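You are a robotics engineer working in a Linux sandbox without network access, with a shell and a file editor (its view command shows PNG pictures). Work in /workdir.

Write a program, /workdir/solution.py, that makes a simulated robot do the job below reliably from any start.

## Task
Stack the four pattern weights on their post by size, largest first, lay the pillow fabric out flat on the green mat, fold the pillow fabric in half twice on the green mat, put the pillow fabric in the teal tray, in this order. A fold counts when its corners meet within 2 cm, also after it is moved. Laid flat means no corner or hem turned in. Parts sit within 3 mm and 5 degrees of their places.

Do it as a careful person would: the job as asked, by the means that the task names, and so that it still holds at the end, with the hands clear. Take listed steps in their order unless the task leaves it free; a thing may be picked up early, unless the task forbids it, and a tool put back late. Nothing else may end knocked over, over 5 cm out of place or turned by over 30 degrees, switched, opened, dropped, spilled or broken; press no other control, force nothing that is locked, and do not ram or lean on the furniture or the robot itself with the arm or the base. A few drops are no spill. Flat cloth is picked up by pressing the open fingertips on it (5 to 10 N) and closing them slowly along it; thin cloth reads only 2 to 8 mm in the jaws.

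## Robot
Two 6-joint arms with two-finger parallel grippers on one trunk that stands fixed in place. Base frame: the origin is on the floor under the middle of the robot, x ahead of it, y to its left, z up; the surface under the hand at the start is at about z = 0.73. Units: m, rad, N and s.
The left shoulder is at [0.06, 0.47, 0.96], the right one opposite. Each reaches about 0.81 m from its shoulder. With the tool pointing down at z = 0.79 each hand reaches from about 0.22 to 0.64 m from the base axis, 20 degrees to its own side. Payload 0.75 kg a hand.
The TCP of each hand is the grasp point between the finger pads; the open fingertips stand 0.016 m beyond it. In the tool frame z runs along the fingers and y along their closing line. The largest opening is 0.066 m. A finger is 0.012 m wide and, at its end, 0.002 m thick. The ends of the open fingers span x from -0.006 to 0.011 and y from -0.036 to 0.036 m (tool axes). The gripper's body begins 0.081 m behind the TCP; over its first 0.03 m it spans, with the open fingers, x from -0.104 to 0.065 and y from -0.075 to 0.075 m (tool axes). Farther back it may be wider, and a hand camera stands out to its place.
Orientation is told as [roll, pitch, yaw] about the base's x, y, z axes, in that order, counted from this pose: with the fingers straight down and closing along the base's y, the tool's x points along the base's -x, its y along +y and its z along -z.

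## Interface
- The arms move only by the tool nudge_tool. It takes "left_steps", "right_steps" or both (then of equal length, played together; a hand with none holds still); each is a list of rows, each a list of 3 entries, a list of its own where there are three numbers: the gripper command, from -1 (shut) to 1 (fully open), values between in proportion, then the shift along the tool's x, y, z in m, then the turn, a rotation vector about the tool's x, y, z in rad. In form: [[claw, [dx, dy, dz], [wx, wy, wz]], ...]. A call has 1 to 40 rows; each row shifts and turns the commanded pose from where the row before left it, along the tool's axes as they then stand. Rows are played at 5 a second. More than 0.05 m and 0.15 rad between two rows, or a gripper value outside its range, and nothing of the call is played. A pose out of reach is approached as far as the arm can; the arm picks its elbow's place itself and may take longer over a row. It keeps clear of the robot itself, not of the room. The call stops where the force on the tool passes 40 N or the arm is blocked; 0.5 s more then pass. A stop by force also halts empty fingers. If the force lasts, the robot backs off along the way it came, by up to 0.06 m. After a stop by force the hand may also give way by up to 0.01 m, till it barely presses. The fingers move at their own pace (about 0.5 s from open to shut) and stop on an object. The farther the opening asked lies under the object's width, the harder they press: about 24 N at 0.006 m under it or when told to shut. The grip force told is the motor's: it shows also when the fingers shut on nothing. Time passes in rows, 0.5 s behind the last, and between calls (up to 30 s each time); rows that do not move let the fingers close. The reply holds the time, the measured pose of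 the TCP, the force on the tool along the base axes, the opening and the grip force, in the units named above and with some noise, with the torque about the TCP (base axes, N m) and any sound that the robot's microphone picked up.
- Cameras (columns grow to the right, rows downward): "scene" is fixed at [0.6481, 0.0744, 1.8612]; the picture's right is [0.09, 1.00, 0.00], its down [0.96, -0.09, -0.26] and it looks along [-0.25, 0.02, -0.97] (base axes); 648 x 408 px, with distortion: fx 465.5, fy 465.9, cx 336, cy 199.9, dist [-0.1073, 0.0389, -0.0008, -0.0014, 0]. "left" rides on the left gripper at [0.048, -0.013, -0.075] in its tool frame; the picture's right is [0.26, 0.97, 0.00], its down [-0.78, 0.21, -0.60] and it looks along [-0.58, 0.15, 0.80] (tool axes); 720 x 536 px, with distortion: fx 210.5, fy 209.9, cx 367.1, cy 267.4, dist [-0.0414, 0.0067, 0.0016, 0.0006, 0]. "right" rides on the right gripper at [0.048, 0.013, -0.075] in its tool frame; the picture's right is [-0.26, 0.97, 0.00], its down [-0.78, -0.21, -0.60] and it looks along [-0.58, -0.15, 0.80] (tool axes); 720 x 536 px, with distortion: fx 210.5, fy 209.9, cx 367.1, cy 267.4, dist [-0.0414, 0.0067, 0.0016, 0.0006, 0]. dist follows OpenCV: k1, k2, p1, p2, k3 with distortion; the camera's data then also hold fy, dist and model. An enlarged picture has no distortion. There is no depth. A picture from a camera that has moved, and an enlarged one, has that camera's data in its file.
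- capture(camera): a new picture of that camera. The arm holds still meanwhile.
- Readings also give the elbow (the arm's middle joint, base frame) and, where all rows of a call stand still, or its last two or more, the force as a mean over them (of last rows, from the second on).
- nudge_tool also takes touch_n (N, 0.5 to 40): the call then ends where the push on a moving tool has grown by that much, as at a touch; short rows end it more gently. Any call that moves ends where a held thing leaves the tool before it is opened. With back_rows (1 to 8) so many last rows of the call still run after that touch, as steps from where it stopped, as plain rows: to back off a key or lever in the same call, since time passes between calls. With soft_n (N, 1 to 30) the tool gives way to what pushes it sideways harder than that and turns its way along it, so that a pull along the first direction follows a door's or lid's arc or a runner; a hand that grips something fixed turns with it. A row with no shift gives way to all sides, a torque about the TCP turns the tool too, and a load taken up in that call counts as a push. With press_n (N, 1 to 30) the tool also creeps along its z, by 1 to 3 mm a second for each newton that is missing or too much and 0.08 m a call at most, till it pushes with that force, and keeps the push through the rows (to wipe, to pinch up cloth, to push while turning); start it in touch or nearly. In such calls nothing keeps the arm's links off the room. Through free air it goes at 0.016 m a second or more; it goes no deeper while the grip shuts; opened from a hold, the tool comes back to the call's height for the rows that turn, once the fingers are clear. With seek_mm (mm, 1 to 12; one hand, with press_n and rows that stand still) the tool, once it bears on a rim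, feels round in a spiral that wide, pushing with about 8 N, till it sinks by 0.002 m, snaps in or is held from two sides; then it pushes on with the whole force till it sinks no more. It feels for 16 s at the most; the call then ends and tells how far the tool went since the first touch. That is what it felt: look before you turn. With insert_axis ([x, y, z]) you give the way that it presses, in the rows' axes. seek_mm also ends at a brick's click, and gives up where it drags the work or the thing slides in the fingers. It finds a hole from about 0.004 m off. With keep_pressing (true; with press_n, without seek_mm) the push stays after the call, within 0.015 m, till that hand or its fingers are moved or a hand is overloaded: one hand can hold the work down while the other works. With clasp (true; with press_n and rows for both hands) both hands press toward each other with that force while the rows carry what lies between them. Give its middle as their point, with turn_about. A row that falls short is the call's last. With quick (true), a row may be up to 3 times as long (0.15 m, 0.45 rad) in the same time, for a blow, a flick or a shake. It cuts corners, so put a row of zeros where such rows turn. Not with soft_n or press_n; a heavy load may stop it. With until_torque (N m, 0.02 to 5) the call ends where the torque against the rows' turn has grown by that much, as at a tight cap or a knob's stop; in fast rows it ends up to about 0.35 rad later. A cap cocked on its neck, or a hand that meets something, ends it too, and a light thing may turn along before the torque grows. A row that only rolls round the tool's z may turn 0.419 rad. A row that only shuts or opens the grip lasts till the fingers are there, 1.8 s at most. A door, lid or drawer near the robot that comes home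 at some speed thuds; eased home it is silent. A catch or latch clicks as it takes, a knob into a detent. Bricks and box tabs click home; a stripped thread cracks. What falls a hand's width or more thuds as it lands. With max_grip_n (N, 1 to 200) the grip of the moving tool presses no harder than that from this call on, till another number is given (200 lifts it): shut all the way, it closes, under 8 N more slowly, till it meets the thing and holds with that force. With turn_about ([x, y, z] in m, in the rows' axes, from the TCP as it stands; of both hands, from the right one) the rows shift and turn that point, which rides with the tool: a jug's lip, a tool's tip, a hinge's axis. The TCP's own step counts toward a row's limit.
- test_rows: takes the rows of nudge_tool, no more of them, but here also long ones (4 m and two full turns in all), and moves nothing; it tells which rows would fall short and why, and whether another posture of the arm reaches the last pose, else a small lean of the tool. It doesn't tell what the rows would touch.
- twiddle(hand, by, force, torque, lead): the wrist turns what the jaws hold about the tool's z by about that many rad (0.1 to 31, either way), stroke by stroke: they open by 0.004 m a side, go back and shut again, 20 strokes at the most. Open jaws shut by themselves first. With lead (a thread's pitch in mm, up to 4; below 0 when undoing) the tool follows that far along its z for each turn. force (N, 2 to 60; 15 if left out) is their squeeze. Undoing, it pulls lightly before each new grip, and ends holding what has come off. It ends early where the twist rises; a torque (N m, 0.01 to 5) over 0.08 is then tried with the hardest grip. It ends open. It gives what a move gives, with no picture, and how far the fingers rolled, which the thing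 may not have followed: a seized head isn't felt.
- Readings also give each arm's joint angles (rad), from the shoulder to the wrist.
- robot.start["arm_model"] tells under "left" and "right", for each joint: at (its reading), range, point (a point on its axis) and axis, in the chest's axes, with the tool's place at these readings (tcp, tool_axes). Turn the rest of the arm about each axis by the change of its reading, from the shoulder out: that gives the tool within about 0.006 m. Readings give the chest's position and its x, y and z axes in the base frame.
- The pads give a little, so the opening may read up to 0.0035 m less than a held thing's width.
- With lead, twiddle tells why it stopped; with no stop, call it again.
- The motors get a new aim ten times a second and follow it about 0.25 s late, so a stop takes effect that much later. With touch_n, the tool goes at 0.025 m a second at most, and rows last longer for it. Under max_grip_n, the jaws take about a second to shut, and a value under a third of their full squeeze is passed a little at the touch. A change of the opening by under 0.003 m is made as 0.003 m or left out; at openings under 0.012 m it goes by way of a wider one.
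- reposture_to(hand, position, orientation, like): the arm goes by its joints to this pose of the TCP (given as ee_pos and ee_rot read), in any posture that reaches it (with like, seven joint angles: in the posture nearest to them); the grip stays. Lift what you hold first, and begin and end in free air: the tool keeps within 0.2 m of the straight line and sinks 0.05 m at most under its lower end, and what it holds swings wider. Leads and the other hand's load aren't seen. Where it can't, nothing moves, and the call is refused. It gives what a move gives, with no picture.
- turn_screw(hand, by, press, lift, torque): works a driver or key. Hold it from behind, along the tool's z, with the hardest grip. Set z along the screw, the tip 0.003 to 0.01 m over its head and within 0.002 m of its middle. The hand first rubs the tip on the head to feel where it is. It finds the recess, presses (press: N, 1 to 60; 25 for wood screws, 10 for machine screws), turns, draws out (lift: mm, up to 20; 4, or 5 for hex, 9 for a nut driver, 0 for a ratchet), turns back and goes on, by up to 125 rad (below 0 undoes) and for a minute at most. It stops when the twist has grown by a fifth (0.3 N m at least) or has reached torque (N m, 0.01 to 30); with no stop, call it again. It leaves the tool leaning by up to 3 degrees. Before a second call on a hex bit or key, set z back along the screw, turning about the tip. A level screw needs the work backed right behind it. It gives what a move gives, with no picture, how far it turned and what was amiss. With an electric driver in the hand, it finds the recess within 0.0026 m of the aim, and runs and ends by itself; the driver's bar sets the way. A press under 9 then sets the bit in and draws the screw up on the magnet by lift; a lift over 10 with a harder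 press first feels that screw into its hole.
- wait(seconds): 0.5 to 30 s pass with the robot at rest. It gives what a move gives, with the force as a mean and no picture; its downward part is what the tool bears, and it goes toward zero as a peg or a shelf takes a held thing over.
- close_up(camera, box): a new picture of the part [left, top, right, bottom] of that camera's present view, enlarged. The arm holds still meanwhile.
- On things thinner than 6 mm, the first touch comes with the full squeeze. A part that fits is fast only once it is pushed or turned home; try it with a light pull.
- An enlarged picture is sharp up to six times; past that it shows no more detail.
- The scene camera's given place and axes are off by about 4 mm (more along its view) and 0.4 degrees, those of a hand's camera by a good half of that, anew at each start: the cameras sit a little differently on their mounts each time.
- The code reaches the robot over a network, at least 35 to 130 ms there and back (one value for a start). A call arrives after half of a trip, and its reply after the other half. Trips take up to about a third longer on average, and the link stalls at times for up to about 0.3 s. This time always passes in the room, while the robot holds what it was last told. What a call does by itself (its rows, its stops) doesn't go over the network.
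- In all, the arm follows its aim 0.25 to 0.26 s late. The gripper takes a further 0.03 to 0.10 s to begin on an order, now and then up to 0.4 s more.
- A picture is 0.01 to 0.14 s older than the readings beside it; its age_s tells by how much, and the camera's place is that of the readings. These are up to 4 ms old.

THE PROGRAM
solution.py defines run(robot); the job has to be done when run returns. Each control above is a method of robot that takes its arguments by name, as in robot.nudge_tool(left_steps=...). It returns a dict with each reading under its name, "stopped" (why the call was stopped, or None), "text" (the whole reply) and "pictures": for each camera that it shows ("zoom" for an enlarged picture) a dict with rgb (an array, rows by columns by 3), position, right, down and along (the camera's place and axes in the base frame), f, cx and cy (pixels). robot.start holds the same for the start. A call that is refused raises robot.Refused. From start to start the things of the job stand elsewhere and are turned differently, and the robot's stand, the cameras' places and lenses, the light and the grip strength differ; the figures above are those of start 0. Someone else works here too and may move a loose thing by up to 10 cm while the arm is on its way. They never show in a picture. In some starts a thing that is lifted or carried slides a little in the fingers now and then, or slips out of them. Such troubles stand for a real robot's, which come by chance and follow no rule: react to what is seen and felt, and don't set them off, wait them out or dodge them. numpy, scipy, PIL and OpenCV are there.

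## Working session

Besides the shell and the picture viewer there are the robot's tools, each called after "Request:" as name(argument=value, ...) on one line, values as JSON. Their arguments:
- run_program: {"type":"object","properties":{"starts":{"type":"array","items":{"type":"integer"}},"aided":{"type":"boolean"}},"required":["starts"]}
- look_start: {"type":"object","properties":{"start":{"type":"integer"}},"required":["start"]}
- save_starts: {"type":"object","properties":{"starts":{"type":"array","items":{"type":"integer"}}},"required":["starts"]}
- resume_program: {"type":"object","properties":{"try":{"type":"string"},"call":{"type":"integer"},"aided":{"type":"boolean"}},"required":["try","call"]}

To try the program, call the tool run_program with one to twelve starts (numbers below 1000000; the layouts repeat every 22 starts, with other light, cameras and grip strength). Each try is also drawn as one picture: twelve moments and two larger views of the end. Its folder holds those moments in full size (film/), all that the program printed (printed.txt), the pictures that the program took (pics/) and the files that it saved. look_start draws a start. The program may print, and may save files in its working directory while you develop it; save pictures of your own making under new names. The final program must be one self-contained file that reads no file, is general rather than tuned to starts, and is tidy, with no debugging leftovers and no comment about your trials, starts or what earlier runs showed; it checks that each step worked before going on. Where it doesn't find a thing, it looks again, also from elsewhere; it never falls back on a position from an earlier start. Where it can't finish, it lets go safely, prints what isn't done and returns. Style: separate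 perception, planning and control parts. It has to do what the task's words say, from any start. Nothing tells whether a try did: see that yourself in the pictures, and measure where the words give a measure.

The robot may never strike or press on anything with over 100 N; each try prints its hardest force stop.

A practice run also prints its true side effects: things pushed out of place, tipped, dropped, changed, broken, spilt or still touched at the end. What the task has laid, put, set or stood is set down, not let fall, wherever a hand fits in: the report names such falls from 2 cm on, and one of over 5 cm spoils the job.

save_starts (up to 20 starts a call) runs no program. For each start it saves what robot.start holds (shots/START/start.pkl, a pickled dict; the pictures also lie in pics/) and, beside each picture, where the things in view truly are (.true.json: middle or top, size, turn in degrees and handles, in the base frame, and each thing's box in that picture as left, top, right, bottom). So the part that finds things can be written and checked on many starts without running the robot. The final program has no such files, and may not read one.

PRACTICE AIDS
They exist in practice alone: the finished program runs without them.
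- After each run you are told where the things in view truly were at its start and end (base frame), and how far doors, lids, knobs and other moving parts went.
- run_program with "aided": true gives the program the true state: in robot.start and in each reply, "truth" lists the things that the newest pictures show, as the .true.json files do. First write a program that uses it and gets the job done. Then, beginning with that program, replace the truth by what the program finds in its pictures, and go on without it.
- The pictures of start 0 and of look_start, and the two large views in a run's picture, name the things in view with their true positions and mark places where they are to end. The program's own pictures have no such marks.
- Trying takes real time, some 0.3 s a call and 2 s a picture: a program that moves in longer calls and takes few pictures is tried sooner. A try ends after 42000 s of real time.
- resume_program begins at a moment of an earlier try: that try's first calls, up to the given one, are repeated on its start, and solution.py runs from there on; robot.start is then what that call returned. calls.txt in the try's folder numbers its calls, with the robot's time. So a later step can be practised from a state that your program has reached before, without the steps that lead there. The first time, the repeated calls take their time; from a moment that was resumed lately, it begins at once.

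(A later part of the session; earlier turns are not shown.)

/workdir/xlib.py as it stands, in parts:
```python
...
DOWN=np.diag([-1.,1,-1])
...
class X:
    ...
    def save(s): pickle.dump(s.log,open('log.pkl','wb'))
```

Request:
run_program(starts=[1,2,4], aided=true)

```text
start 1: the program ran to its end; ended at 70 s after 77 calls; force stops 0; side effects: none; picture: runs/005_start1/film.png
truly, at the start (base frame, m): weight post middle [0.565, -0.33, 0.772], turned -36.0 degrees; large pattern weight middle [0.407, -0.416, 0.744], turned -94.0 degrees; medium pattern weight middle [0.318, -0.342, 0.744], turned -94.0 degrees; small pattern weight middle [0.332, -0.428, 0.744], turned -92.0 degrees; tiny pattern weight middle [0.412, -0.339, 0.744], turned -94.0 degrees; pillow fabric middle [0.647, 0.384, 0.753], its own corners [[0.761, 0.43, 0.745], [0.605, 0.505, 0.739], [0.523, 0.352, 0.739], [0.706, 0.266, 0.747]], 28% lying open; green mat top [0.475, -0.025, 0.73], turned 90.0 degrees; fabric tray top [0.37, 0.328, 0.734], turned -85.0 degrees; pattern weight tray middle [0.362, -0.383, 0.736], turned -94.0 degrees; teal tray middle [0.37, 0.328, 0.75], turned -85.0 degrees
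truly, at the end (base frame, m): weight post middle [0.565, -0.33, 0.772], turned -36.0 degrees; large pattern weight middle [0.407, -0.416, 0.744], turned -94.0 degrees; medium pattern weight middle [0.318, -0.342, 0.744], turned -94.0 degrees; small pattern weight middle [0.332, -0.428, 0.744], turned -92.0 degrees; tiny pattern weight middle [0.412, -0.339, 0.744], turned -94.0 degrees; pillow fabric middle [0.647, 0.384, 0.753], its own corners [[0.761, 0.43, 0.745], [0.605, 0.505, 0.739], [0.523, 0.352, 0.739], [0.706, 0.266, 0.747]], 28% lying open; green mat top [0.475, -0.025, 0.73], turned 90.0 degrees; fabric tray top [0.37, 0.328, 0.734], turned -85.0 degrees; teal tray middle [0.37, 0.328, 0.75], turned -85.0 degrees; pattern weight tray middle [0.362, -0.383, 0.736], turned -94.0 degrees; remnant basket middle [0.646, 0.381, 0.76], turned -117.0 degrees
[-4.2, 3.0, 1.3] o=0.066 g=0.0 None []
t=41.4 (2.0) right p=[ 0.4153 -0.147   0.8075] err=[-1.6 -1.5  1.8] rerr=[-0.1  0.3 -0.1] F=[-4.0, -2.9, 2.3] o=0.066 g=0.0 None []
t=43.2 (1.1) left p=[0.3959 0.1319 0.8178] err=[-0.4  0.7  1. ] rerr=[-0.5  0.3  0.1] F=[-3.0, 3.3, 1.2] o=0.066 g=0.0 None []
t=43.2 (1.1) right p=[ 0.4364 -0.1462  0.8272] err=[-0.8 -0.4  0.9] rerr=[-0.  -0.5  0.2] F=[-4.6, -3.4, 0.5] o=0.066 g=0.1 None []
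t=46.3 (2.0) left p=[0.4412 0.1337 0.8396] err=[-2.6 -2.5 -8.2] rerr=[ 0.3  1.2 -0.3] F=[5.5, -4.6, -1.0] o=0.066 g=0.1 None []
t=46.3 (2.0) right p=[ 0.47   -0.1278  0.8245] err=[-2.3 -3.   0.3] rerr=[-0.2  0.3  0. ] F=[-4.0, -3.1, 1.2] o=0.066 g=0.2 None []
t=50.7 (2.7) left p=[0.3495 0.1216 0.7953] err=[ 1.5  0.2 -2.7] rerr=[0.1 0.6 0.2] F=[3.4, -4.0, -2.0] o=0.066 g=0.0 None []
t=50.7 (2.7) right p=[ 0.4556 -0.1418  0.8383] err=[ 0.4 -1.7  0.5] rerr=[ 0.1  0.3 -0.5] F=[-5.5, -4.9, -0.3] o=0.066 g=0.1 None []
t=55.2 (2.8) left p=[0.3609 0.1275 0.8275] err=[-1.4 -0.3  1.5] rerr=[-0.2  0.1 -0.4] F=[-3.5, 3.8, 0.4] o=0.066 g=0.0 None []
t=55.2 (2.8) right p=[ 0.4308 -0.1338  0.7853] err=[ 1.2 -0.9 -6.7] rerr=[-0.4  0.7 -0. ] F=[4.9, 3.7, -3.2] o=0.066 g=0.0 None []
t=56.6 (0.9) left p=[0.4592 0.1349 0.8164] err=[-2.3  1.   1.5] rerr=[-0.3  0.2 -0.3] F=[-5.2, 4.8, 0.4] o=0.066 g=0.1 None []
t=56.6 (0.9) right p=[ 0.3781 -0.1419  0.8424] err=[ 4.   0.7 -5.4] rerr=[-0.4  0.1 -0.4] F=[3.2, 3.8, -2.7] o=0.066 g=0.0 None []
t=60.4 (2.2) left p=[0.419  0.1483 0.7868] err=[-0.6  0.5 -8.1] rerr=[0.4 0.9 0.3] F=[5.7, -5.1, -2.7] o=0.066 g=0.1 None []
t=60.4 (2.2) right p=[ 0.4483 -0.1212  0.8292] err=[-0.9 -0.2  2.2] rerr=[-0.1 -0.3  0.2] F=[-2.7, -1.3, 2.2] o=0.066 g=0.1 None []
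t=64.0 (2.2) left p=[0.475  0.1207 0.7898] err=[ 0.7 -1.3 -1.6] rerr=[-0.4  0.3  0.1] F=[3.8, -2.5, -1.5] o=0.066 g=0.1 None []
t=64.0 (2.2) right p=[ 0.4091 -0.1305  0.8021] err=[ 1.  -2.2  2.1] rerr=[-0.3 -0.3 -0. ] F=[-4.2, -4.1, 1.1] o=0.066 g=0.0 None []
t=67.3 (2.1) left p=[0.33   0.144  0.8141] err=[ 1.1 -1.1 -3.4] rerr=[-0.1  0.5  0.3] F=[3.0, -3.3, -3.2] o=0.066 g=0.1 None []
t=67.3 (2.1) right p=[ 0.4125 -0.1399  0.8469] err=[-1.1 -0.4  0.1] rerr=[-0.3 -0.2  0.2] F=[-3.9, -5.0, -0.1] o=0.066 g=0.0 None []
t=69.5 (1.4) left p=[0.3275 0.1305 0.7927] err=[-1.8 -0.5  2.5] rerr=[-0.2  0.  -0.8] F=[-3.2, 4.4, 1.0] o=0.066 g=0.2 None []
t=69.5 (1.4) right p=[ 0.3643 -0.1458  0.8199] err=[ 1.5 -1.6 -4.7] rerr=[-0.7  0.5 -0.7] F=[3.8, 3.8, -2.9] o=0.066 g=0.0 None []

start 2: the program ran to its end; ended at 68 s after 77 calls; force stops 0; side effects: none; picture: runs/005_start2/film.png
truly, at the start (base frame, m): weight post middle [0.533, -0.404, 0.772], turned 109.0 degrees; large pattern weight middle [0.398, -0.451, 0.744], turned -98.0 degrees; medium pattern weight middle [0.315, -0.371, 0.744], turned -98.0 degrees; small pattern weight middle [0.305, -0.449, 0.744], turned -98.0 degrees; tiny pattern weight middle [0.409, -0.375, 0.744], turned -98.0 degrees; pillow fabric middle [0.696, 0.342, 0.753], its own corners [[0.748, 0.454, 0.745], [0.583, 0.402, 0.739], [0.628, 0.234, 0.739], [0.82, 0.296, 0.747]], 27% lying open; green mat top [0.475, -0.025, 0.73], turned 90.0 degrees; fabric tray top [0.383, 0.321, 0.734], turned -81.0 degrees; pattern weight tray middle [0.356, -0.415, 0.736], turned -98.0 degrees; teal tray middle [0.383, 0.321, 0.75], turned -81.0 degrees
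truly, at the end (base frame, m): weight post middle [0.533, -0.404, 0.772], turned 109.0 degrees; large pattern weight middle [0.398, -0.451, 0.744], turned -98.0 degrees; medium pattern weight middle [0.315, -0.371, 0.744], turned -98.0 degrees; small pattern weight middle [0.305, -0.449, 0.744], turned -98.0 degrees; tiny pattern weight middle [0.409, -0.375, 0.744], turned -98.0 degrees; pillow fabric middle [0.696, 0.342, 0.753], its own corners [[0.748, 0.454, 0.745], [0.583, 0.402, 0.739], [0.628, 0.234, 0.739], [0.82, 0.296, 0.747]], 27% lying open; green mat top [0.475, -0.025, 0.73], turned 90.0 degrees; fabric tray top [0.383, 0.321, 0.734], turned -81.0 degrees; teal tray middle [0.383, 0.321, 0.75], turned -81.0 degrees; pattern weight tray middle [0.356, -0.415, 0.736], turned -98.0 degrees; remnant basket middle [0.698, 0.34, 0.76], turned -74.0 degrees
F=[-3.1, 4.3, 1.6] o=0.066 g=0.1 None []
t=40.0 (1.9) right p=[ 0.4158 -0.1469  0.8085] err=[-1.1 -1.4  2.8] rerr=[-0.1 -0.2 -0.3] F=[-3.0, -2.2, 1.2] o=0.066 g=0.0 None []
t=41.8 (1.1) left p=[0.3964 0.1337 0.8198] err=[0.1 2.5 3. ] rerr=[-0.5 -0.5  0.2] F=[-3.8, 3.6, 1.1] o=0.066 g=0.0 None []
t=41.8 (1.1) right p=[ 0.4361 -0.146   0.8285] err=[-1.1 -0.2  2.2] rerr=[-0.1 -0.6  0.4] F=[-4.6, -4.1, 1.1] o=0.066 g=0.0 None []
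t=45.0 (1.9) left p=[0.4418 0.135  0.841 ] err=[-2.  -1.2 -6.8] rerr=[ 0.3  1.  -0.3] F=[5.6, -4.6, -1.8] o=0.066 g=0.0 None []
t=45.0 (1.9) right p=[ 0.4718 -0.1275  0.826 ] err=[-0.5 -2.7  1.8] rerr=[-0.2  0.1 -0. ] F=[-4.2, -4.1, 2.2] o=0.066 g=0.0 None []
t=49.4 (2.9) left p=[0.3487 0.1208 0.7968] err=[ 0.7 -0.6 -1.2] rerr=[-0.1  0.4  0.3] F=[3.3, -3.4, -1.3] o=0.066 g=0.1 None []
t=49.4 (2.9) right p=[ 0.4556 -0.1413  0.8391] err=[ 0.4 -1.2  1.3] rerr=[ 0.1 -0.2 -0.5] F=[-2.0, -1.9, 0.3] o=0.066 g=0.0 None []
t=53.8 (2.8) left p=[0.3607 0.1271 0.8298] err=[-1.6 -0.7  3.8] rerr=[-0.3 -0.2 -0.2] F=[-3.8, 4.5, 0.2] o=0.066 g=0.1 None []
t=53.8 (2.8) right p=[ 0.4299 -0.1343  0.7837] err=[ 0.3 -1.4 -8.3] rerr=[-0.7  0.7 -0.2] F=[5.5, 4.9, -2.2] o=0.066 g=0.1 None []
t=55.1 (0.8) left p=[0.4602 0.1346 0.8166] err=[-1.3  0.7  1.7] rerr=[-0.3  0.1 -0.1] F=[-5.3, 4.5, 0.6] o=0.066 g=0.1 None []
t=55.1 (0.8) right p=[ 0.3751 -0.1415  0.8422] err=[ 1.   1.1 -5.6] rerr=[-0.6  0.2 -0.1] F=[4.3, 4.1, -2.2] o=0.066 g=0.1 None []
t=59.2 (2.5) left p=[0.4194 0.1485 0.7883] err=[-0.2  0.7 -6.6] rerr=[0.2 0.9 0.3] F=[5.6, -4.5, -3.7] o=0.066 g=0.1 None []
t=59.2 (2.5) right p=[ 0.4468 -0.1227  0.8286] err=[-2.4 -1.7  1.6] rerr=[-0.6 -0.  -0.2] F=[-4.3, -2.4, 0.7] o=0.066 g=0.0 None []
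t=62.7 (2.3) left p=[0.4758 0.1216 0.792 ] err=[ 1.5 -0.4  0.6] rerr=[-0.3  0.1  0.1] F=[2.6, -1.2, 0.0] o=0.066 g=0.0 None []
t=62.7 (2.3) right p=[ 0.4088 -0.1305  0.8016] err=[ 0.7 -2.2  1.6] rerr=[-0.2 -0.3  0. ] F=[-2.7, -4.2, 1.6] o=0.066 g=0.0 None []
t=65.9 (1.9) left p=[0.3307 0.1447 0.8148] err=[ 1.8 -0.4 -2.7] rerr=[-0.   0.2  0.1] F=[3.5, -4.6, -3.5] o=0.066 g=0.1 None []
t=65.9 (1.9) right p=[ 0.4141 -0.1407  0.8483] err=[ 0.5 -1.2  1.5] rerr=[-0.3 -0.1  0.2] F=[-4.5, -4.6, -0.5] o=0.066 g=0.0 None []
t=68.1 (1.4) left p=[0.3281 0.1317 0.7944] err=[-1.2  0.7  4.2] rerr=[-0.3 -0.4 -1. ] F=[-3.0, 4.5, 0.8] o=0.066 g=0.2 None []
t=68.1 (1.4) right p=[ 0.3641 -0.1462  0.8188] err=[ 1.3 -2.  -5.8] rerr=[-1.   0.5 -0.5] F=[3.5, 3.6, -2.2] o=0.066 g=0.0 None []

start 4: the program ran to its end; ended at 68 s after 77 calls; force stops 0; side effects: none; picture: runs/005_start4/film.png
truly, at the start (base frame, m): weight post middle [0.562, -0.352, 0.772], turned 2.0 degrees; large pattern weight middle [0.422, -0.427, 0.744], turned 68.0 degrees; medium pattern weight middle [0.327, -0.363, 0.744], turned -77.0 degrees; small pattern weight middle [0.344, -0.439, 0.744], turned -77.0 degrees; tiny pattern weight middle [0.415, -0.334, 0.744], turned -77.0 degrees; pillow fabric middle [0.63, 0.399, 0.753], its own corners [[0.716, 0.488, 0.745], [0.543, 0.493, 0.739], [0.53, 0.319, 0.739], [0.733, 0.315, 0.747]], 27% lying open; green mat top [0.475, -0.025, 0.73], turned 90.0 degrees; fabric tray top [0.368, 0.356, 0.734], turned -88.0 degrees; teal tray middle [0.368, 0.356, 0.75], turned -88.0 degrees; pattern weight tray middle [0.38, -0.39, 0.736], turned -77.0 degrees
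truly, at the end (base frame, m): weight post middle [0.562, -0.352, 0.772], turned 2.0 degrees; large pattern weight middle [0.422, -0.427, 0.744], turned 68.0 degrees; medium pattern weight middle [0.327, -0.363, 0.744], turned -77.0 degrees; small pattern weight middle [0.344, -0.439, 0.744], turned -77.0 degrees; tiny pattern weight middle [0.415, -0.334, 0.744], turned -77.0 degrees; pillow fabric middle [0.63, 0.399, 0.753], its own corners [[0.716, 0.488, 0.745], [0.543, 0.493, 0.739], [0.53, 0.319, 0.739], [0.733, 0.315, 0.747]], 27% lying open; green mat top [0.475, -0.025, 0.73], turned 90.0 degrees; fabric tray top [0.368, 0.356, 0.734], turned -88.0 degrees; teal tray middle [0.368, 0.356, 0.75], turned -88.0 degrees; pattern weight tray middle [0.38, -0.39, 0.736], turned -77.0 degrees; remnant basket middle [0.631, 0.396, 0.76], turned -93.0 degrees
.0659 g=0.0 None []
t=40.1 (1.7) right p=[ 0.4144 -0.1458  0.8072] err=[-2.5 -0.3  1.5] rerr=[-0.1  0.2  0.2] F=[-2.8, -2.3, 1.5] o=0.0659 g=0.1 None []
t=41.9 (1.1) left p=[0.3963 0.1313 0.8208] err=[-0.   0.1  4. ] rerr=[-0.5 -0.   0.5] F=[-4.0, 3.5, 0.4] o=0.0659 g=0.1 None []
t=41.9 (1.1) right p=[ 0.4356 -0.1463  0.8263] err=[-1.6 -0.5 -0. ] rerr=[-0.1 -0.1  0.4] F=[-4.8, -4.3, -0.1] o=0.0659 g=0.0 None []
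t=45.0 (1.9) left p=[0.442  0.1348 0.8405] err=[-1.8 -1.4 -7.3] rerr=[ 0.6  0.9 -0.2] F=[4.4, -3.9, -1.9] o=0.0659 g=0.1 None []
t=45.0 (1.9) right p=[ 0.4716 -0.1276  0.8248] err=[-0.7 -2.8  0.6] rerr=[-0.1  0.3 -0.5] F=[-4.7, -3.6, 0.5] o=0.0659 g=0.0 None []
t=49.4 (2.6) left p=[0.3489 0.1213 0.7955] err=[ 0.9 -0.1 -2.5] rerr=[0.4 0.4 0.6] F=[3.8, -3.9, -2.1] o=0.0659 g=0.1 None []
t=49.4 (2.6) right p=[ 0.4558 -0.1408  0.8389] err=[ 0.6 -0.7  1.1] rerr=[ 0.3 -0.  -0.6] F=[-4.1, -3.4, -0.3] o=0.0659 g=0.1 None []
t=53.8 (2.6) left p=[0.3607 0.1266 0.8297] err=[-1.6 -1.2  3.7] rerr=[-0.3 -0.1 -0.4] F=[-4.1, 2.4, 1.6] o=0.0659 g=0.1 None []
t=53.8 (2.6) right p=[ 0.4287 -0.1338  0.7839] err=[-0.9 -0.9 -8.1] rerr=[-0.5  0.7 -0.1] F=[4.9, 4.4, -3.5] o=0.0659 g=0.1 None []
t=55.2 (0.9) left p=[0.4606 0.134  0.8188] err=[-0.9  0.1  3.9] rerr=[-0.2  0.1 -0.3] F=[-4.1, 4.6, 0.2] o=0.0659 g=0.1 None []
t=55.2 (0.9) right p=[ 0.3754 -0.1409  0.8417] err=[ 1.3  1.7 -6.1] rerr=[-0.4  0.5 -0.1] F=[3.3, 4.0, -2.3] o=0.0659 g=0.1 None []
t=59.3 (2.5) left p=[0.4194 0.1485 0.7885] err=[-0.2  0.7 -6.4] rerr=[0.3 0.8 0.2] F=[4.9, -4.3, -3.2] o=0.0659 g=0.0 None []
t=59.3 (2.5) right p=[ 0.4466 -0.1214  0.8269] err=[-2.6 -0.4 -0.1] rerr=[-0.5  0.3 -0.1] F=[-2.6, -1.3, 0.5] o=0.0659 g=0.1 None []
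t=62.7 (1.9) left p=[0.4743 0.1217 0.7895] err=[-0.  -0.3 -1.9] rerr=[-0.1  0.7  0. ] F=[2.5, -1.2, -1.1] o=0.0659 g=0.0 None []
t=62.7 (1.9) right p=[ 0.4092 -0.13    0.8015] err=[ 1.1 -1.7  1.5] rerr=[-0.  -0.3 -0.5] F=[-2.6, -3.7, 1.4] o=0.0659 g=0.1 None []
t=66.0 (2.2) left p=[0.3319 0.1449 0.8155] err=[ 3.  -0.2 -2. ] rerr=[-0.2  0.3  0.2] F=[3.2, -2.3, -4.2] o=0.0659 g=0.1 None []
t=66.0 (2.2) right p=[ 0.4119 -0.1401  0.8481] err=[-1.7 -0.6  1.3] rerr=[-0.3  0.1  0.1] F=[-4.1, -3.9, 0.8] o=0.0659 g=0.0 None []
t=68.2 (1.3) left p=[0.3292 0.1304 0.7935] err=[-0.1 -0.6  3.3] rerr=[-0.4 -0.4 -0.6] F=[-3.0, 3.8, 0.9] o=0.0659 g=0.1 None []
t=68.2 (1.3) right p=[ 0.3636 -0.145   0.8189] err=[ 0.8 -0.8 -5.7] rerr=[-0.6  0.6 -0.7] F=[4.0, 3.7, -3.2] o=0.0659 g=0.0 None []
```

```bash
cd /workdir; ls -la --time-style=full-iso runs/*/log.pkl; grep -h -o "t=[0-9.]* ([0-9.]*)" runs/005*/printed.txt | tail -5
```

```text
-rw-r--r-- 1 agent agent 14025969 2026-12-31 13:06:24.113932466 +0000 runs/004_start0/log.pkl
-rw-r--r-- 1 agent agent 59666990 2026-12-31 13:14:34.617953155 +0000 runs/005_start1/log.pkl
-rw-r--r-- 1 agent agent 59666591 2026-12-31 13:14:34.157953136 +0000 runs/005_start2/log.pkl
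-rw-r--r-- 1 agent agent 59667129 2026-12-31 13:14:31.873953039 +0000 runs/005_start4/log.pkl
t=62.7 (1.9)
t=66.0 (2.2)
t=66.0 (2.2)
t=68.2 (1.3)
t=68.2 (1.3)
```

```bash
cd /workdir; df -h . | tail -1; cat > cam.py <<'EOF'
import numpy as np, cv2, pickle
from scipy.spatial.transform import Rotation as Rot
np.set_printoptions(precision=4,suppress=True,linewidth=200)
class View:
    def __init__(s,p):
        s.rgb=p['rgb']; s.pos=np.array(p['position'],float)
        s.R=Rot.from_matrix(np.array([p['right'],p['down'],p['along']]).T).as_matrix()
        s.K=np.array([[p['f'],0,p['cx']],[0,p.get('fy',p['f']),p['cy']],[0,0,1.]]); s.dist=np.array(p.get('dist',np.zeros(5)),float)
    def proj(s,P):
        d=(np.asarray(P)-s.pos)@s.R; z=np.maximum(d[...,2],1e-3); x=d[...,0]/z; y=d[...,1]/z
        k1,k2,p1,p2,k3=s.dist; r=x*x+y*y; g=1+r*(k1+r*(k2+r*k3))
        return np.stack([s.K[0,2]+s.K[0,0]*(x*g+2*p1*x*y+p2*(r+2*x*x)),s.K[1,2]+s.K[1,1]*(y*g+p1*(r+2*y*y)+2*p2*x*y)],-1)
    def rays(s,uv):
        n=cv2.undistortPointsIter(np.asarray(uv,float).reshape(-1,1,2),s.K,s.dist,None,None,(3,30,1e-8)).reshape(-1,2)
        return np.c_[n,np.ones(len(n))]@s.R.T
    def plane(s,uv,z):
        d=s.rays(uv); return s.pos+d*((z-s.pos[2])/d[:,2])[:,None]
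    def ortho(s,x0,x1,y0,y1,z,res):
        X,Y=np.meshgrid(np.arange(x0,x1,res),np.arange(y0,y1,res),indexing='ij')
        uv=s.proj(np.stack([X,Y,np.full_like(X,z)],-1)).astype(np.float32)
        return cv2.remap(s.rgb,uv[...,0],uv[...,1],cv2.INTER_LINEAR)
EOF
python3 -c "
from cam import *
from PIL import Image
L=pickle.load(open('runs/005_start4/log.pkl','rb'))
ims=[]
for k in (3,0,1,4):
    v=View(L[k]['pic']); o=v.ortho(0.225,0.725,-0.325,0.275,0.73,0.0007)
    cv2.rectangle(o,(int(.04/.0007),int(.04/.0007)),(int(.56/.0007),int(.46/.0007)),(255,0,0),1); ims.append(o)
Image.fromarray(np.vstack([np.hstack(ims[:2]),np.hstack(ims[2:])])).save('tmp/a.png')
"
```

```text
/dev/vda        252G  1.8G   80G   3% /
```

View /workdir/tmp/a.png

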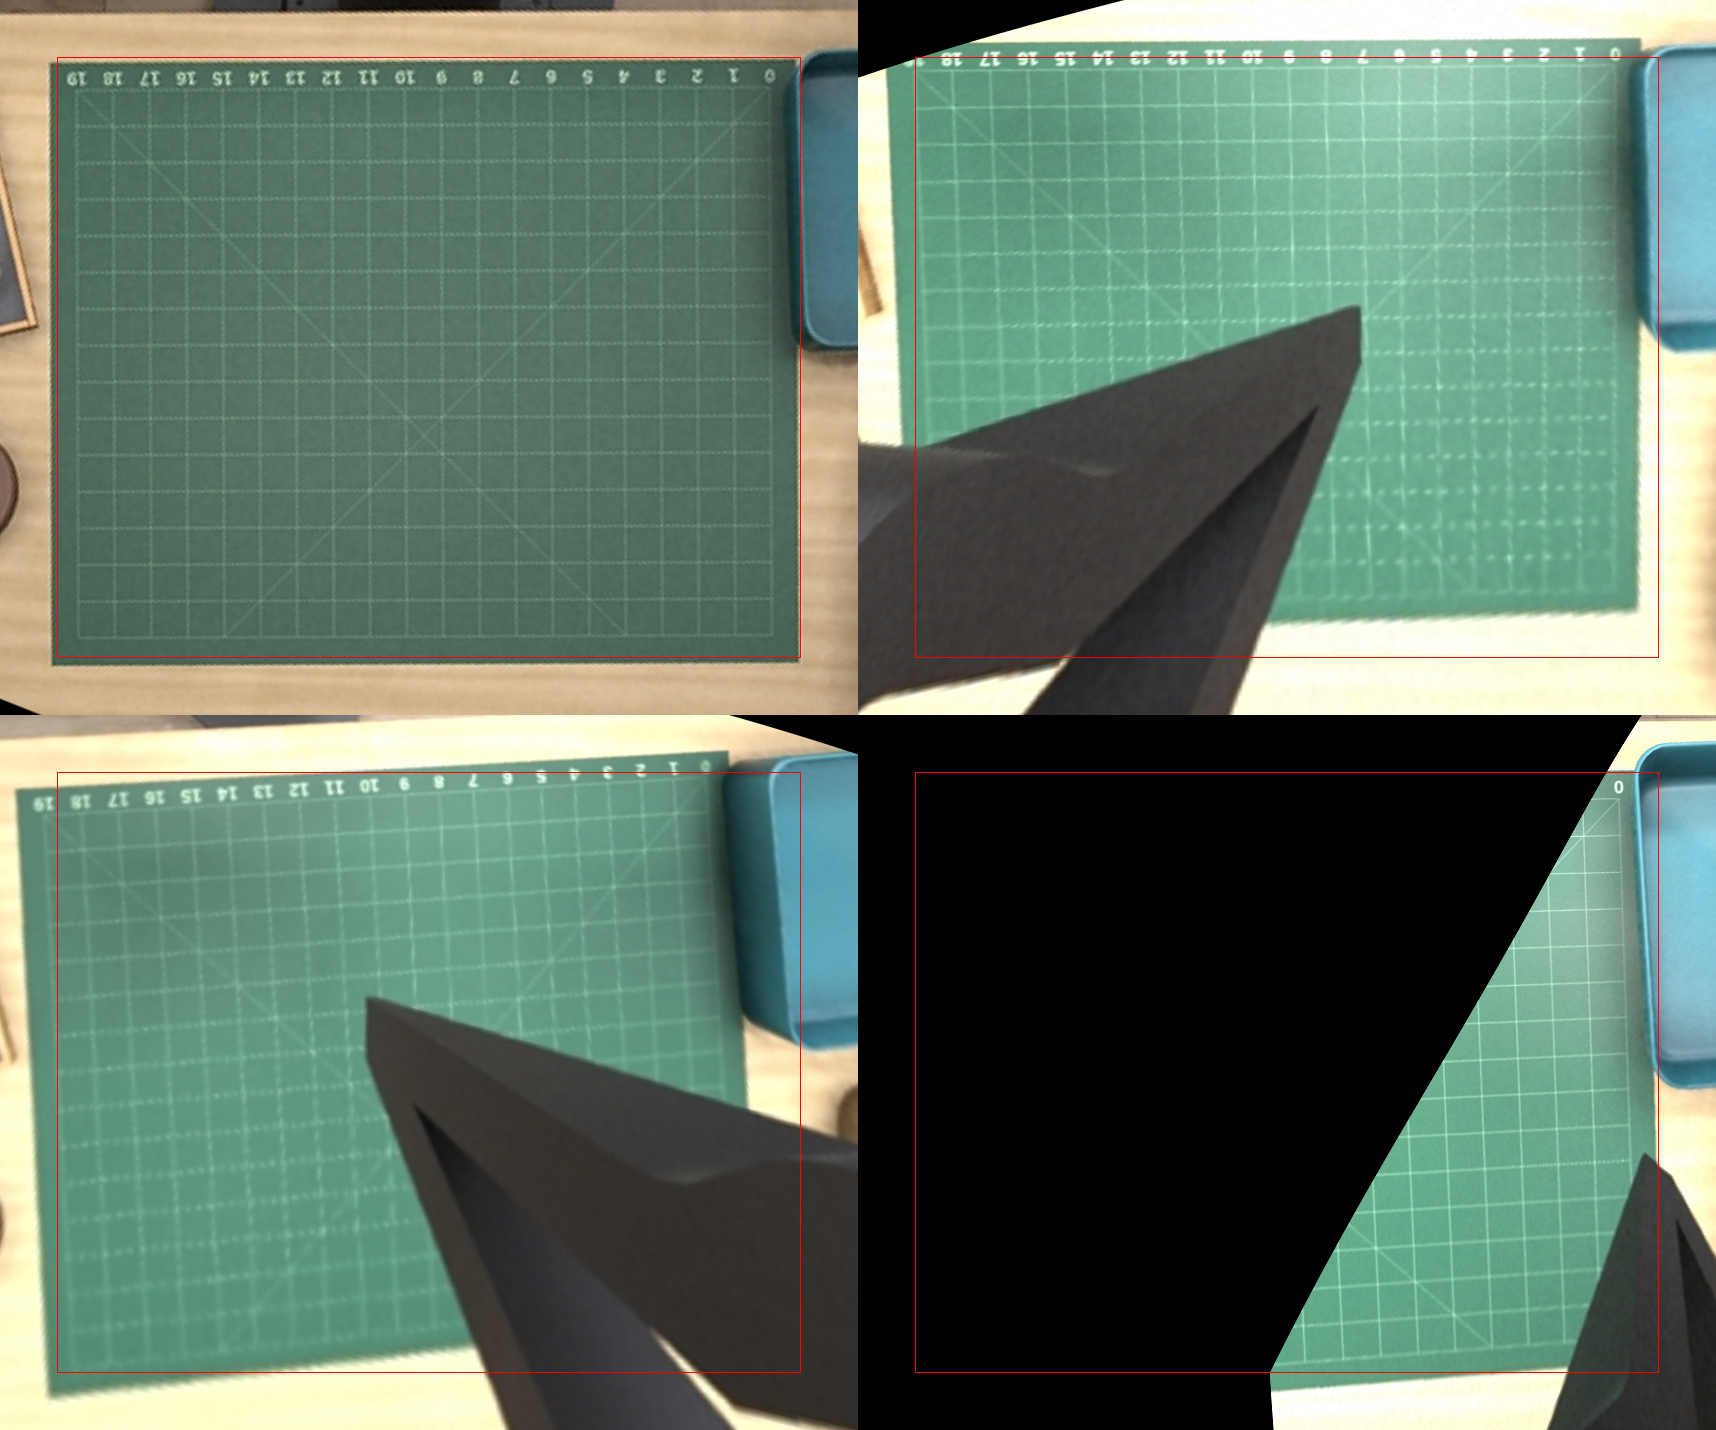

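```bash
cd /workdir; cat > reg.py <<'EOF'
from cam import *
from scipy.optimize import least_squares
PITCH=0.0254; Z=0.73; DOWN=np.diag([-1.,1,-1])
def green(rgb):
    h,s,v=cv2.split(cv2.cvtColor(cv2.GaussianBlur(rgb,(0,0),1.0),cv2.COLOR_RGB2HSV))
    return ((h>52)&(h<86)&(s>28)&(v>35)).astype(np.uint8)
def ridges(view,sig=1.3):
    m=cv2.erode(cv2.morphologyEx(green(view.rgb),cv2.MORPH_CLOSE,np.ones((3,3))),np.ones((9,9)))
    g=cv2.GaussianBlur(np.log(view.rgb.astype(np.float32).mean(2)+10),(0,0),sig)
    gy,gx=np.gradient(g); gxy,gxx=np.gradient(gx); gyy=np.gradient(gy,axis=0)
    lam=(gxx+gyy)/2-np.hypot((gxx-gyy)/2,gxy)
    r,c=np.nonzero((m>0)&(lam<-0.008))
    a=0.5*np.arctan2(-2*cv2.GaussianBlur(gxy*lam*lam*(lam<0),(0,0),2)[r,c],-cv2.GaussianBlur((gxx-gyy)*lam*lam*(lam<0),(0,0),2)[r,c])
    n=np.c_[np.cos(a),np.sin(a)]; t=-(gx[r,c]*n[:,0]+gy[r,c]*n[:,1])/lam[r,c]
    k=np.abs(t)<0.6
    return (np.c_[c,r]+n*t[:,None])[k], n[k][:,::-1]*[1,-1]
def register(view,M,pivot):
    uv,tg=ridges(view)
    d=view.rays(uv); d2=view.rays(uv+tg)
    ok=d[:,2]/np.linalg.norm(d,axis=1)<-0.4
    d,d2,uv=d[ok],d2[ok],uv[ok]
    if len(d)<200: return None
    st=max(1,len(d)//3000); d,d2,uv=d[::st],d2[::st],uv[::st]
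    d/=np.linalg.norm(d,axis=1)[:,None]
    n=np.cross(d,d2); n/=np.linalg.norm(n,axis=1)[:,None]
    w=np.zeros(3)
    for sc in (0.08,0.03):
        w=least_squares(lambda w:np.abs(Rot.from_rotvec(w).apply(n)[:,:2]).min(1),w,loss='arctan',f_scale=sc).x
    T=Rot.from_rotvec(w); nn=np.abs(T.apply(n)[:,:2]); keep=nn.min(1)<0.1; ax=nn.argmax(1)[keep]; d=d[keep]
    pos=pivot+T.apply(view.pos-pivot); dd=T.apply(d); s=-dd[np.arange(len(d)),ax]/dd[:,2]
    hs=pos[2]-Z+np.arange(-0.025,0.025,0.0005); org=M[:2]+PITCH/2
    F=np.array([[np.exp(2j*np.pi*(pos[a]+h*s[ax==a]-org[a])/PITCH).mean() for a in (0,1)] for h in hs])
    b=np.abs(F).sum(1).argmax(); pos=np.r_[pos[:2]-np.angle(F[b])/2/np.pi*PITCH,Z+hs[b]]
    def res(x):
        dd=Rot.from_rotvec(x[:3]).apply(d); L=(Z-x[5])/dd[:,2]; da=dd[np.arange(len(d)),ax]
        e=(x[3+ax]+L*da-org[ax]+PITCH/2)%PITCH-PITCH/2
        return e/L*(-dd[:,2]/np.hypot(da,dd[:,2]))*view.K[0,0]
    x=np.r_[w,pos]
    for sc in (2,0.7):
        r=least_squares(res,x,loss='arctan',f_scale=sc,x_scale=[1,1,1,.1,.1,.1]); x=r.x
    return x[3:],Rot.from_rotvec(x[:3]).as_matrix()@view.R,(np.abs(r.fun)<0.7).mean(),len(d),np.median(np.abs(r.fun))
if __name__=='__main__':
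    import sys,time
    out={}
    for st in (1,2,4):
        L=pickle.load(open(f'runs/005_start{st}/log.pkl','rb')); M=np.array([0.475,-0.025,0.73])
        for h in ('left','right'):
            out[st,h]=[]
            for e in L:
                if e['cam']!=h: continue
                v=View(e['pic']); p=np.array(e['read'][h+'_ee_pos']); R=Rot.from_euler('xyz',e['read'][h+'_ee_rot']).as_matrix()@DOWN
                t0=time.time(); r=register(v,M,p)
                if r is None: print(st,h,'none'); continue
                T=r[1]@v.R.T; tp=r[0]+T@(p-v.pos); w=Rot.from_matrix(T).as_rotvec()
                if st==4: print(st,h,(1000*(tp-p)).round(1),np.degrees(w).round(1),'tool',np.degrees(R.T@w).round(1),np.round(r[2:],2),np.round(e['read'][h+'_joint angles'],1))
                out[st,h].append(dict(q=e['read'][h+'_joint angles'],p=p,R=R,dp=tp-p,w=w,fit=r[2],cam=v.pos,cmd=e['cmd'],F=e['read'][h+'_wrist_force'],T=e['read'][h+'_wrist_torque']))
    pickle.dump(out,open('tmp/reg.pkl','wb'))
EOF
time python3 reg.py
```

```text
4 left [30.1  1.5  4.5] [ 1.7 -1.6 -0.5] tool [-1.7 -1.6  0.4] [   0.98 1858.      0.1 ] [0.9 0.3 0.  1.3 0.  1.6 0.9]
4 left [-25.9  -0.5   1.6] [ 2.  -0.8 -1.9] tool [-0.7 -1.6  2.3] [   0.99 3961.      0.07] [0.5 0.3 0.  1.9 0.  0.8 1.4]
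4 left [ 0.6 -0.2  2.2] [ 2.1 -0.9 -1.5] tool [-1.4 -1.3  1.9] [   1.   2379.      0.08] [0.6 0.5 0.  1.5 0.  1.  0.9]
4 left [-27.9  22.3   0.3] [ 1.9 -0.8 -1.7] tool [-0.5 -0.8  2.5] [   0.99 2520.      0.1 ] [0.6 0.3 0.  1.7 0.  0.5 1.5]
4 left [25.3 -0.4  1.8] [ 1.8 -1.2 -1.5] tool [-1.1 -1.   2.1] [   0.99 2833.      0.1 ] [0.7 0.3 0.  1.7 0.  0.8 0.9]
4 left [-25.8  -1.5   1.4] [ 1.6 -0.7 -1.9] tool [-0.3  0.6  2.5] [   0.98 3692.      0.09] [ 0.5  0.2  0.   1.9  0.   0.6 -0.8]
4 left [ 0.6 -0.2  2.3] [ 2.1 -0.9 -1.6] tool [-1.5 -1.4  1.9] [   1.   4262.      0.07] [0.5 0.4 0.  1.6 0.  1.  0.9]
4 left [24.9 -0.7  1.9] [ 1.5 -1.3 -1.7] tool [-0.9 -0.4  2.4] [   1.   2593.      0.09] [0.8 0.1 0.  1.9 0.  0.6 0.7]
4 left [2.2 1.6 2.1] [ 1.4 -1.3 -1.5] tool [-1.2  0.4  2.1] [   0.99 3356.      0.09] [ 0.8 -0.   0.   2.   0.   0.8 -0.2]
4 left [ 0.2 -0.3  3.3] [ 1.3 -1.2 -2.2] tool [-1.  -1.2  2.4] [   0.97 2440.      0.1 ] [ 0.9  0.4  0.   1.9 -0.   0.7  1. ]
4 left [-2.3 -1.7  1.7] [ 1.5 -1.1 -2.2] tool [-0.6 -0.7  2.7] [   0.97 3062.      0.11] [0.8 0.4 0.  1.9 0.  0.5 1.2]
4 left [-1.4 -1.6  2.2] [ 1.2 -1.1 -2.2] tool [-0.9 -0.3  2.6] [   0.98 2820.      0.11] [0.8 0.5 0.  1.8 0.  0.5 0.5]
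4 left [-2.8 -2.9  1.3] [ 1.5 -0.9 -2.2] tool [-0.6 -0.3  2.7] [   0.98 2747.      0.12] [0.7 0.5 0.  1.8 0.  0.4 0.9]
4 left [-0.7 -1.   2.4] [ 1.5 -1.2 -2.1] tool [-0.5 -1.3  2.5] [   0.99 2869.      0.08] [0.9 0.4 0.  1.9 0.  0.6 1.5]
4 left [-3.3 -2.8  1.5] [ 0.9 -0.8 -2.7] tool [ 0.4 -0.   2.9] [   0.99 4634.      0.11] [ 0.8  0.3  0.   2.1  0.   0.2 -0.3]
4 left [-3.  -3.9  1.7] [ 0.9 -0.5 -2.7] tool [ 0.5 -0.3  2.8] [   0.96 2750.      0.11] [ 0.8  0.4  0.   2.1 -0.   0.1 -0.9]
4 left [ 1.7 -1.2  2.7] [ 1.3 -0.8 -2. ] tool [-0.1  1.2  2.2] [   0.98 2267.      0.1 ] [ 0.8  0.5  0.   1.6  0.   0.8 -1.2]
4 left [-0.7 -1.6  1.9] [ 1.4 -1.  -2. ] tool [-1.   0.1  2.5] [   0.99 2954.      0.1 ] [0.7 0.5 0.  1.7 0.  0.6 0.1]
4 left [-0.5 -2.2  2.5] [ 0.9 -0.7 -2.5] tool [0.  0.4 2.7] [   0.99 2855.      0.11] [ 0.9  0.5  0.   1.9  0.   0.4 -1. ]
4 left [ 2.4 -0.5  2.9] [ 1.2 -1.  -2. ] tool [-1.   1.1  2. ] [   0.98 2840.      0.1 ] [ 0.9  0.5  0.   1.7  0.   0.9 -0.7]
4 left [ 2.3 -0.5  2.9] [ 1.6 -1.  -1.5] tool [-1.4  1.3  1.6] [   0.96 3116.      0.12] [ 0.7  0.7  0.   1.2  0.   1.1 -0.6]
4 left [ 1.9 -1.4  2.6] [ 1.5 -0.7 -2. ] tool [-0.1  1.5  2.1] [   0.98 3166.      0.11] [ 0.7  0.6  0.   1.6  0.   0.9 -1.2]
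4 left [-4.1 -4.6  0.7] [ 1.2 -0.8 -2.4] tool [-0.   0.2  2.8] [   0.99 2399.      0.16] [0.7 0.6 0.  1.7 0.  0.2 0.4]
4 left [-0.8 -1.6  2.1] [ 0.8 -0.9 -2.4] tool [-0.3  0.2  2.7] [   0.94 4134.      0.11] [ 0.9  0.3  0.   2.1  0.   0.4 -0.4]
4 left [ 1.3 -0.3  2.9] [ 1.2 -1.2 -2.2] tool [-1.5 -0.5  2.2] [   0.95 3441.      0.13] [0.9 0.5 0.  1.8 0.  0.8 0.4]
4 right [22.3  4.9  0.8] [ 3.6  0.1 -3.1] tool [-3.6  0.2  3. ] [   0.99 3086.      0.1 ] [0.9 0.1 0.  1.5 0.  1.6 0.9]
4 right [ -1.  -19.    0.7] [ 3.4 -0.8 -4. ] tool [-1.9 -2.9  4. ] [   0.98 2143.      0.09] [ 0.6  0.3  0.   1.7  0.   1.1 -0.2]
4 right [-0.8  4.1  2.5] [ 3.6 -0.1 -3.9] tool [-3.2  0.1  4.2] [   0.98 2306.      0.07] [0.7 0.4 0.  1.6 0.  1.  0.9]
4 right [-24.7  -1.2   5.2] [ 4.  -0.4 -4. ] tool [-2.4 -0.8  5. ] [   1.   2557.      0.09] [0.6 0.3 0.  1.9 0.  0.4 1.1]
4 right [-0.1  4.6  2.6] [ 3.8 -0.4 -3.3] tool [-2.6 -2.2  3.6] [   0.99 2948.      0.07] [0.6 0.7 0.  0.9 0.  1.4 0.1]
4 right [-25.6   1.    4.7] [ 4.  -0.  -3.7] tool [-2.7 -0.1  4.8] [   0.99 2910.      0.07] [0.6 0.1 0.  1.9 0.  0.6 1.1]
4 right [-3.6  7.3  3.2] [ 4.   0.5 -3.6] tool [ 1.3 -2.9  4.4] [   0.98 3476.      0.08] [ 0.7 -0.1  0.   2.1 -0.   0.9 -1.2]
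4 right [-1.8  4.6  6.2] [ 4.4  0.9 -3.6] tool [ 1.3 -2.3  5. ] [   0.98 2245.      0.08] [ 0.8  0.   0.   2.1  0.   0.4 -1. ]
4 right [-2.9  5.5  6.2] [ 4.4  1.2 -3.4] tool [ 1.2 -2.6  4.9] [   0.98 3768.      0.08] [ 0.8 -0.2  0.   2.3 -0.   0.6 -1. ]
4 right [-0.8  5.3  3.7] [ 3.6  0.3 -4.5] tool [-2.7 -1.1  5. ] [   0.95 2626.      0.1 ] [ 0.9  0.4  0.   2.  -0.   0.5  0.8]
4 right [-1.4  5.8  1.6] [ 3.3 -0.2 -4.4] tool [-3.1 -0.6  4.5] [   0.97 3186.      0.1 ] [ 0.8  0.5  0.   1.8 -0.   0.8  0.8]
4 right [-1.3  4.5  2.4] [ 3.3 -0.1 -4.3] tool [-2.9  0.8  4.6] [   0.99 2292.      0.09] [ 0.8  0.5  0.   1.7 -0.   0.8  1.2]
4 right [-1.1  4.9  2.1] [ 3.4 -0.1 -4.2] tool [-3.1  0.   4.3] [   0.98 2565.      0.1 ] [0.8 0.6 0.  1.6 0.  0.9 0.9]
4 right [-24.4   2.1   5.9] [ 4.   0.3 -4.2] tool [-2.4 -1.3  5.1] [   0.98 2002.      0.09] [ 0.8  0.4  0.   2.  -0.   0.3  0.9]
4 right [0.3 4.5 4.3] [ 3.8  0.  -4.3] tool [-2.1 -2.   4.9] [   0.97 2305.      0.1 ] [ 0.8  0.4  0.   1.9 -0.   0.5  0.4]
4 right [-0.9  5.2  4.7] [ 3.8  0.2 -4.2] tool [ 1.3 -2.4  5. ] [   0.98 3199.      0.11] [ 0.7  0.5  0.   1.9 -0.   0.4 -1. ]
4 right [ -0.8 -19.1   2.9] [ 3.7 -0.1 -4.1] tool [-1.  -3.   4.5] [   0.99 3294.      0.1 ] [ 0.7  0.6  0.   1.6 -0.   0.8 -0.3]
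4 right [0.  2.4 3.6] [ 3.7 -0.1 -4.1] tool [-2.8  0.1  4.7] [   0.99 2497.      0.11] [0.7 0.6 0.  1.5 0.  0.7 1.1]
4 right [-3.6  7.7  1.3] [ 3.5 -0.1 -3.9] tool [ 1.8 -2.9  3.9] [   0.98 2308.      0.11] [ 0.7  0.7  0.   1.3  0.   1.2 -1.4]
4 right [-0.1  3.2  3.1] [ 3.4 -0.2 -4.4] tool [-2.8  0.1  4.8] [   0.98 2487.      0.12] [0.7 0.6 0.  1.6 0.  0.7 1.1]
4 right [-0.6  3.7  3.4] [ 3.5  0.1 -4.3] tool [-2.9  0.3  4.7] [   0.98 2412.      0.09] [0.8 0.4 0.  1.8 0.  0.7 1.2]
4 right [-0.5  3.9  6.3] [ 4.2  0.5 -3.9] tool [ 1.3 -2.2  5.1] [   0.98 2735.      0.1 ] [ 0.7  0.5  0.   1.8 -0.   0.3 -0.9]
4 right [ -0.4 -19.9   4.4] [ 3.8  0.1 -4.2] tool [-0.9 -2.8  4.9] [   0.99 3317.      0.11] [ 0.8  0.5  0.   1.8 -0.   0.5 -0.2]
4 right [-1.7  4.1  1.2] [ 3.2 -0.2 -4. ] tool [-2.7  1.5  4.1] [   0.99 3368.      0.08] [ 0.8  0.6  0.   1.5 -0.   1.1  1.4]
4 right [1.  2.6 5.5] [ 3.9  0.3 -4.3] tool [-2.1 -1.7  5.2] [   0.98 3137.      0.1 ] [ 0.8  0.3  0.   2.1 -0.   0.2  0.7]
real	0m9.124s
user	0m17.556s
sys	0m0.423s
```

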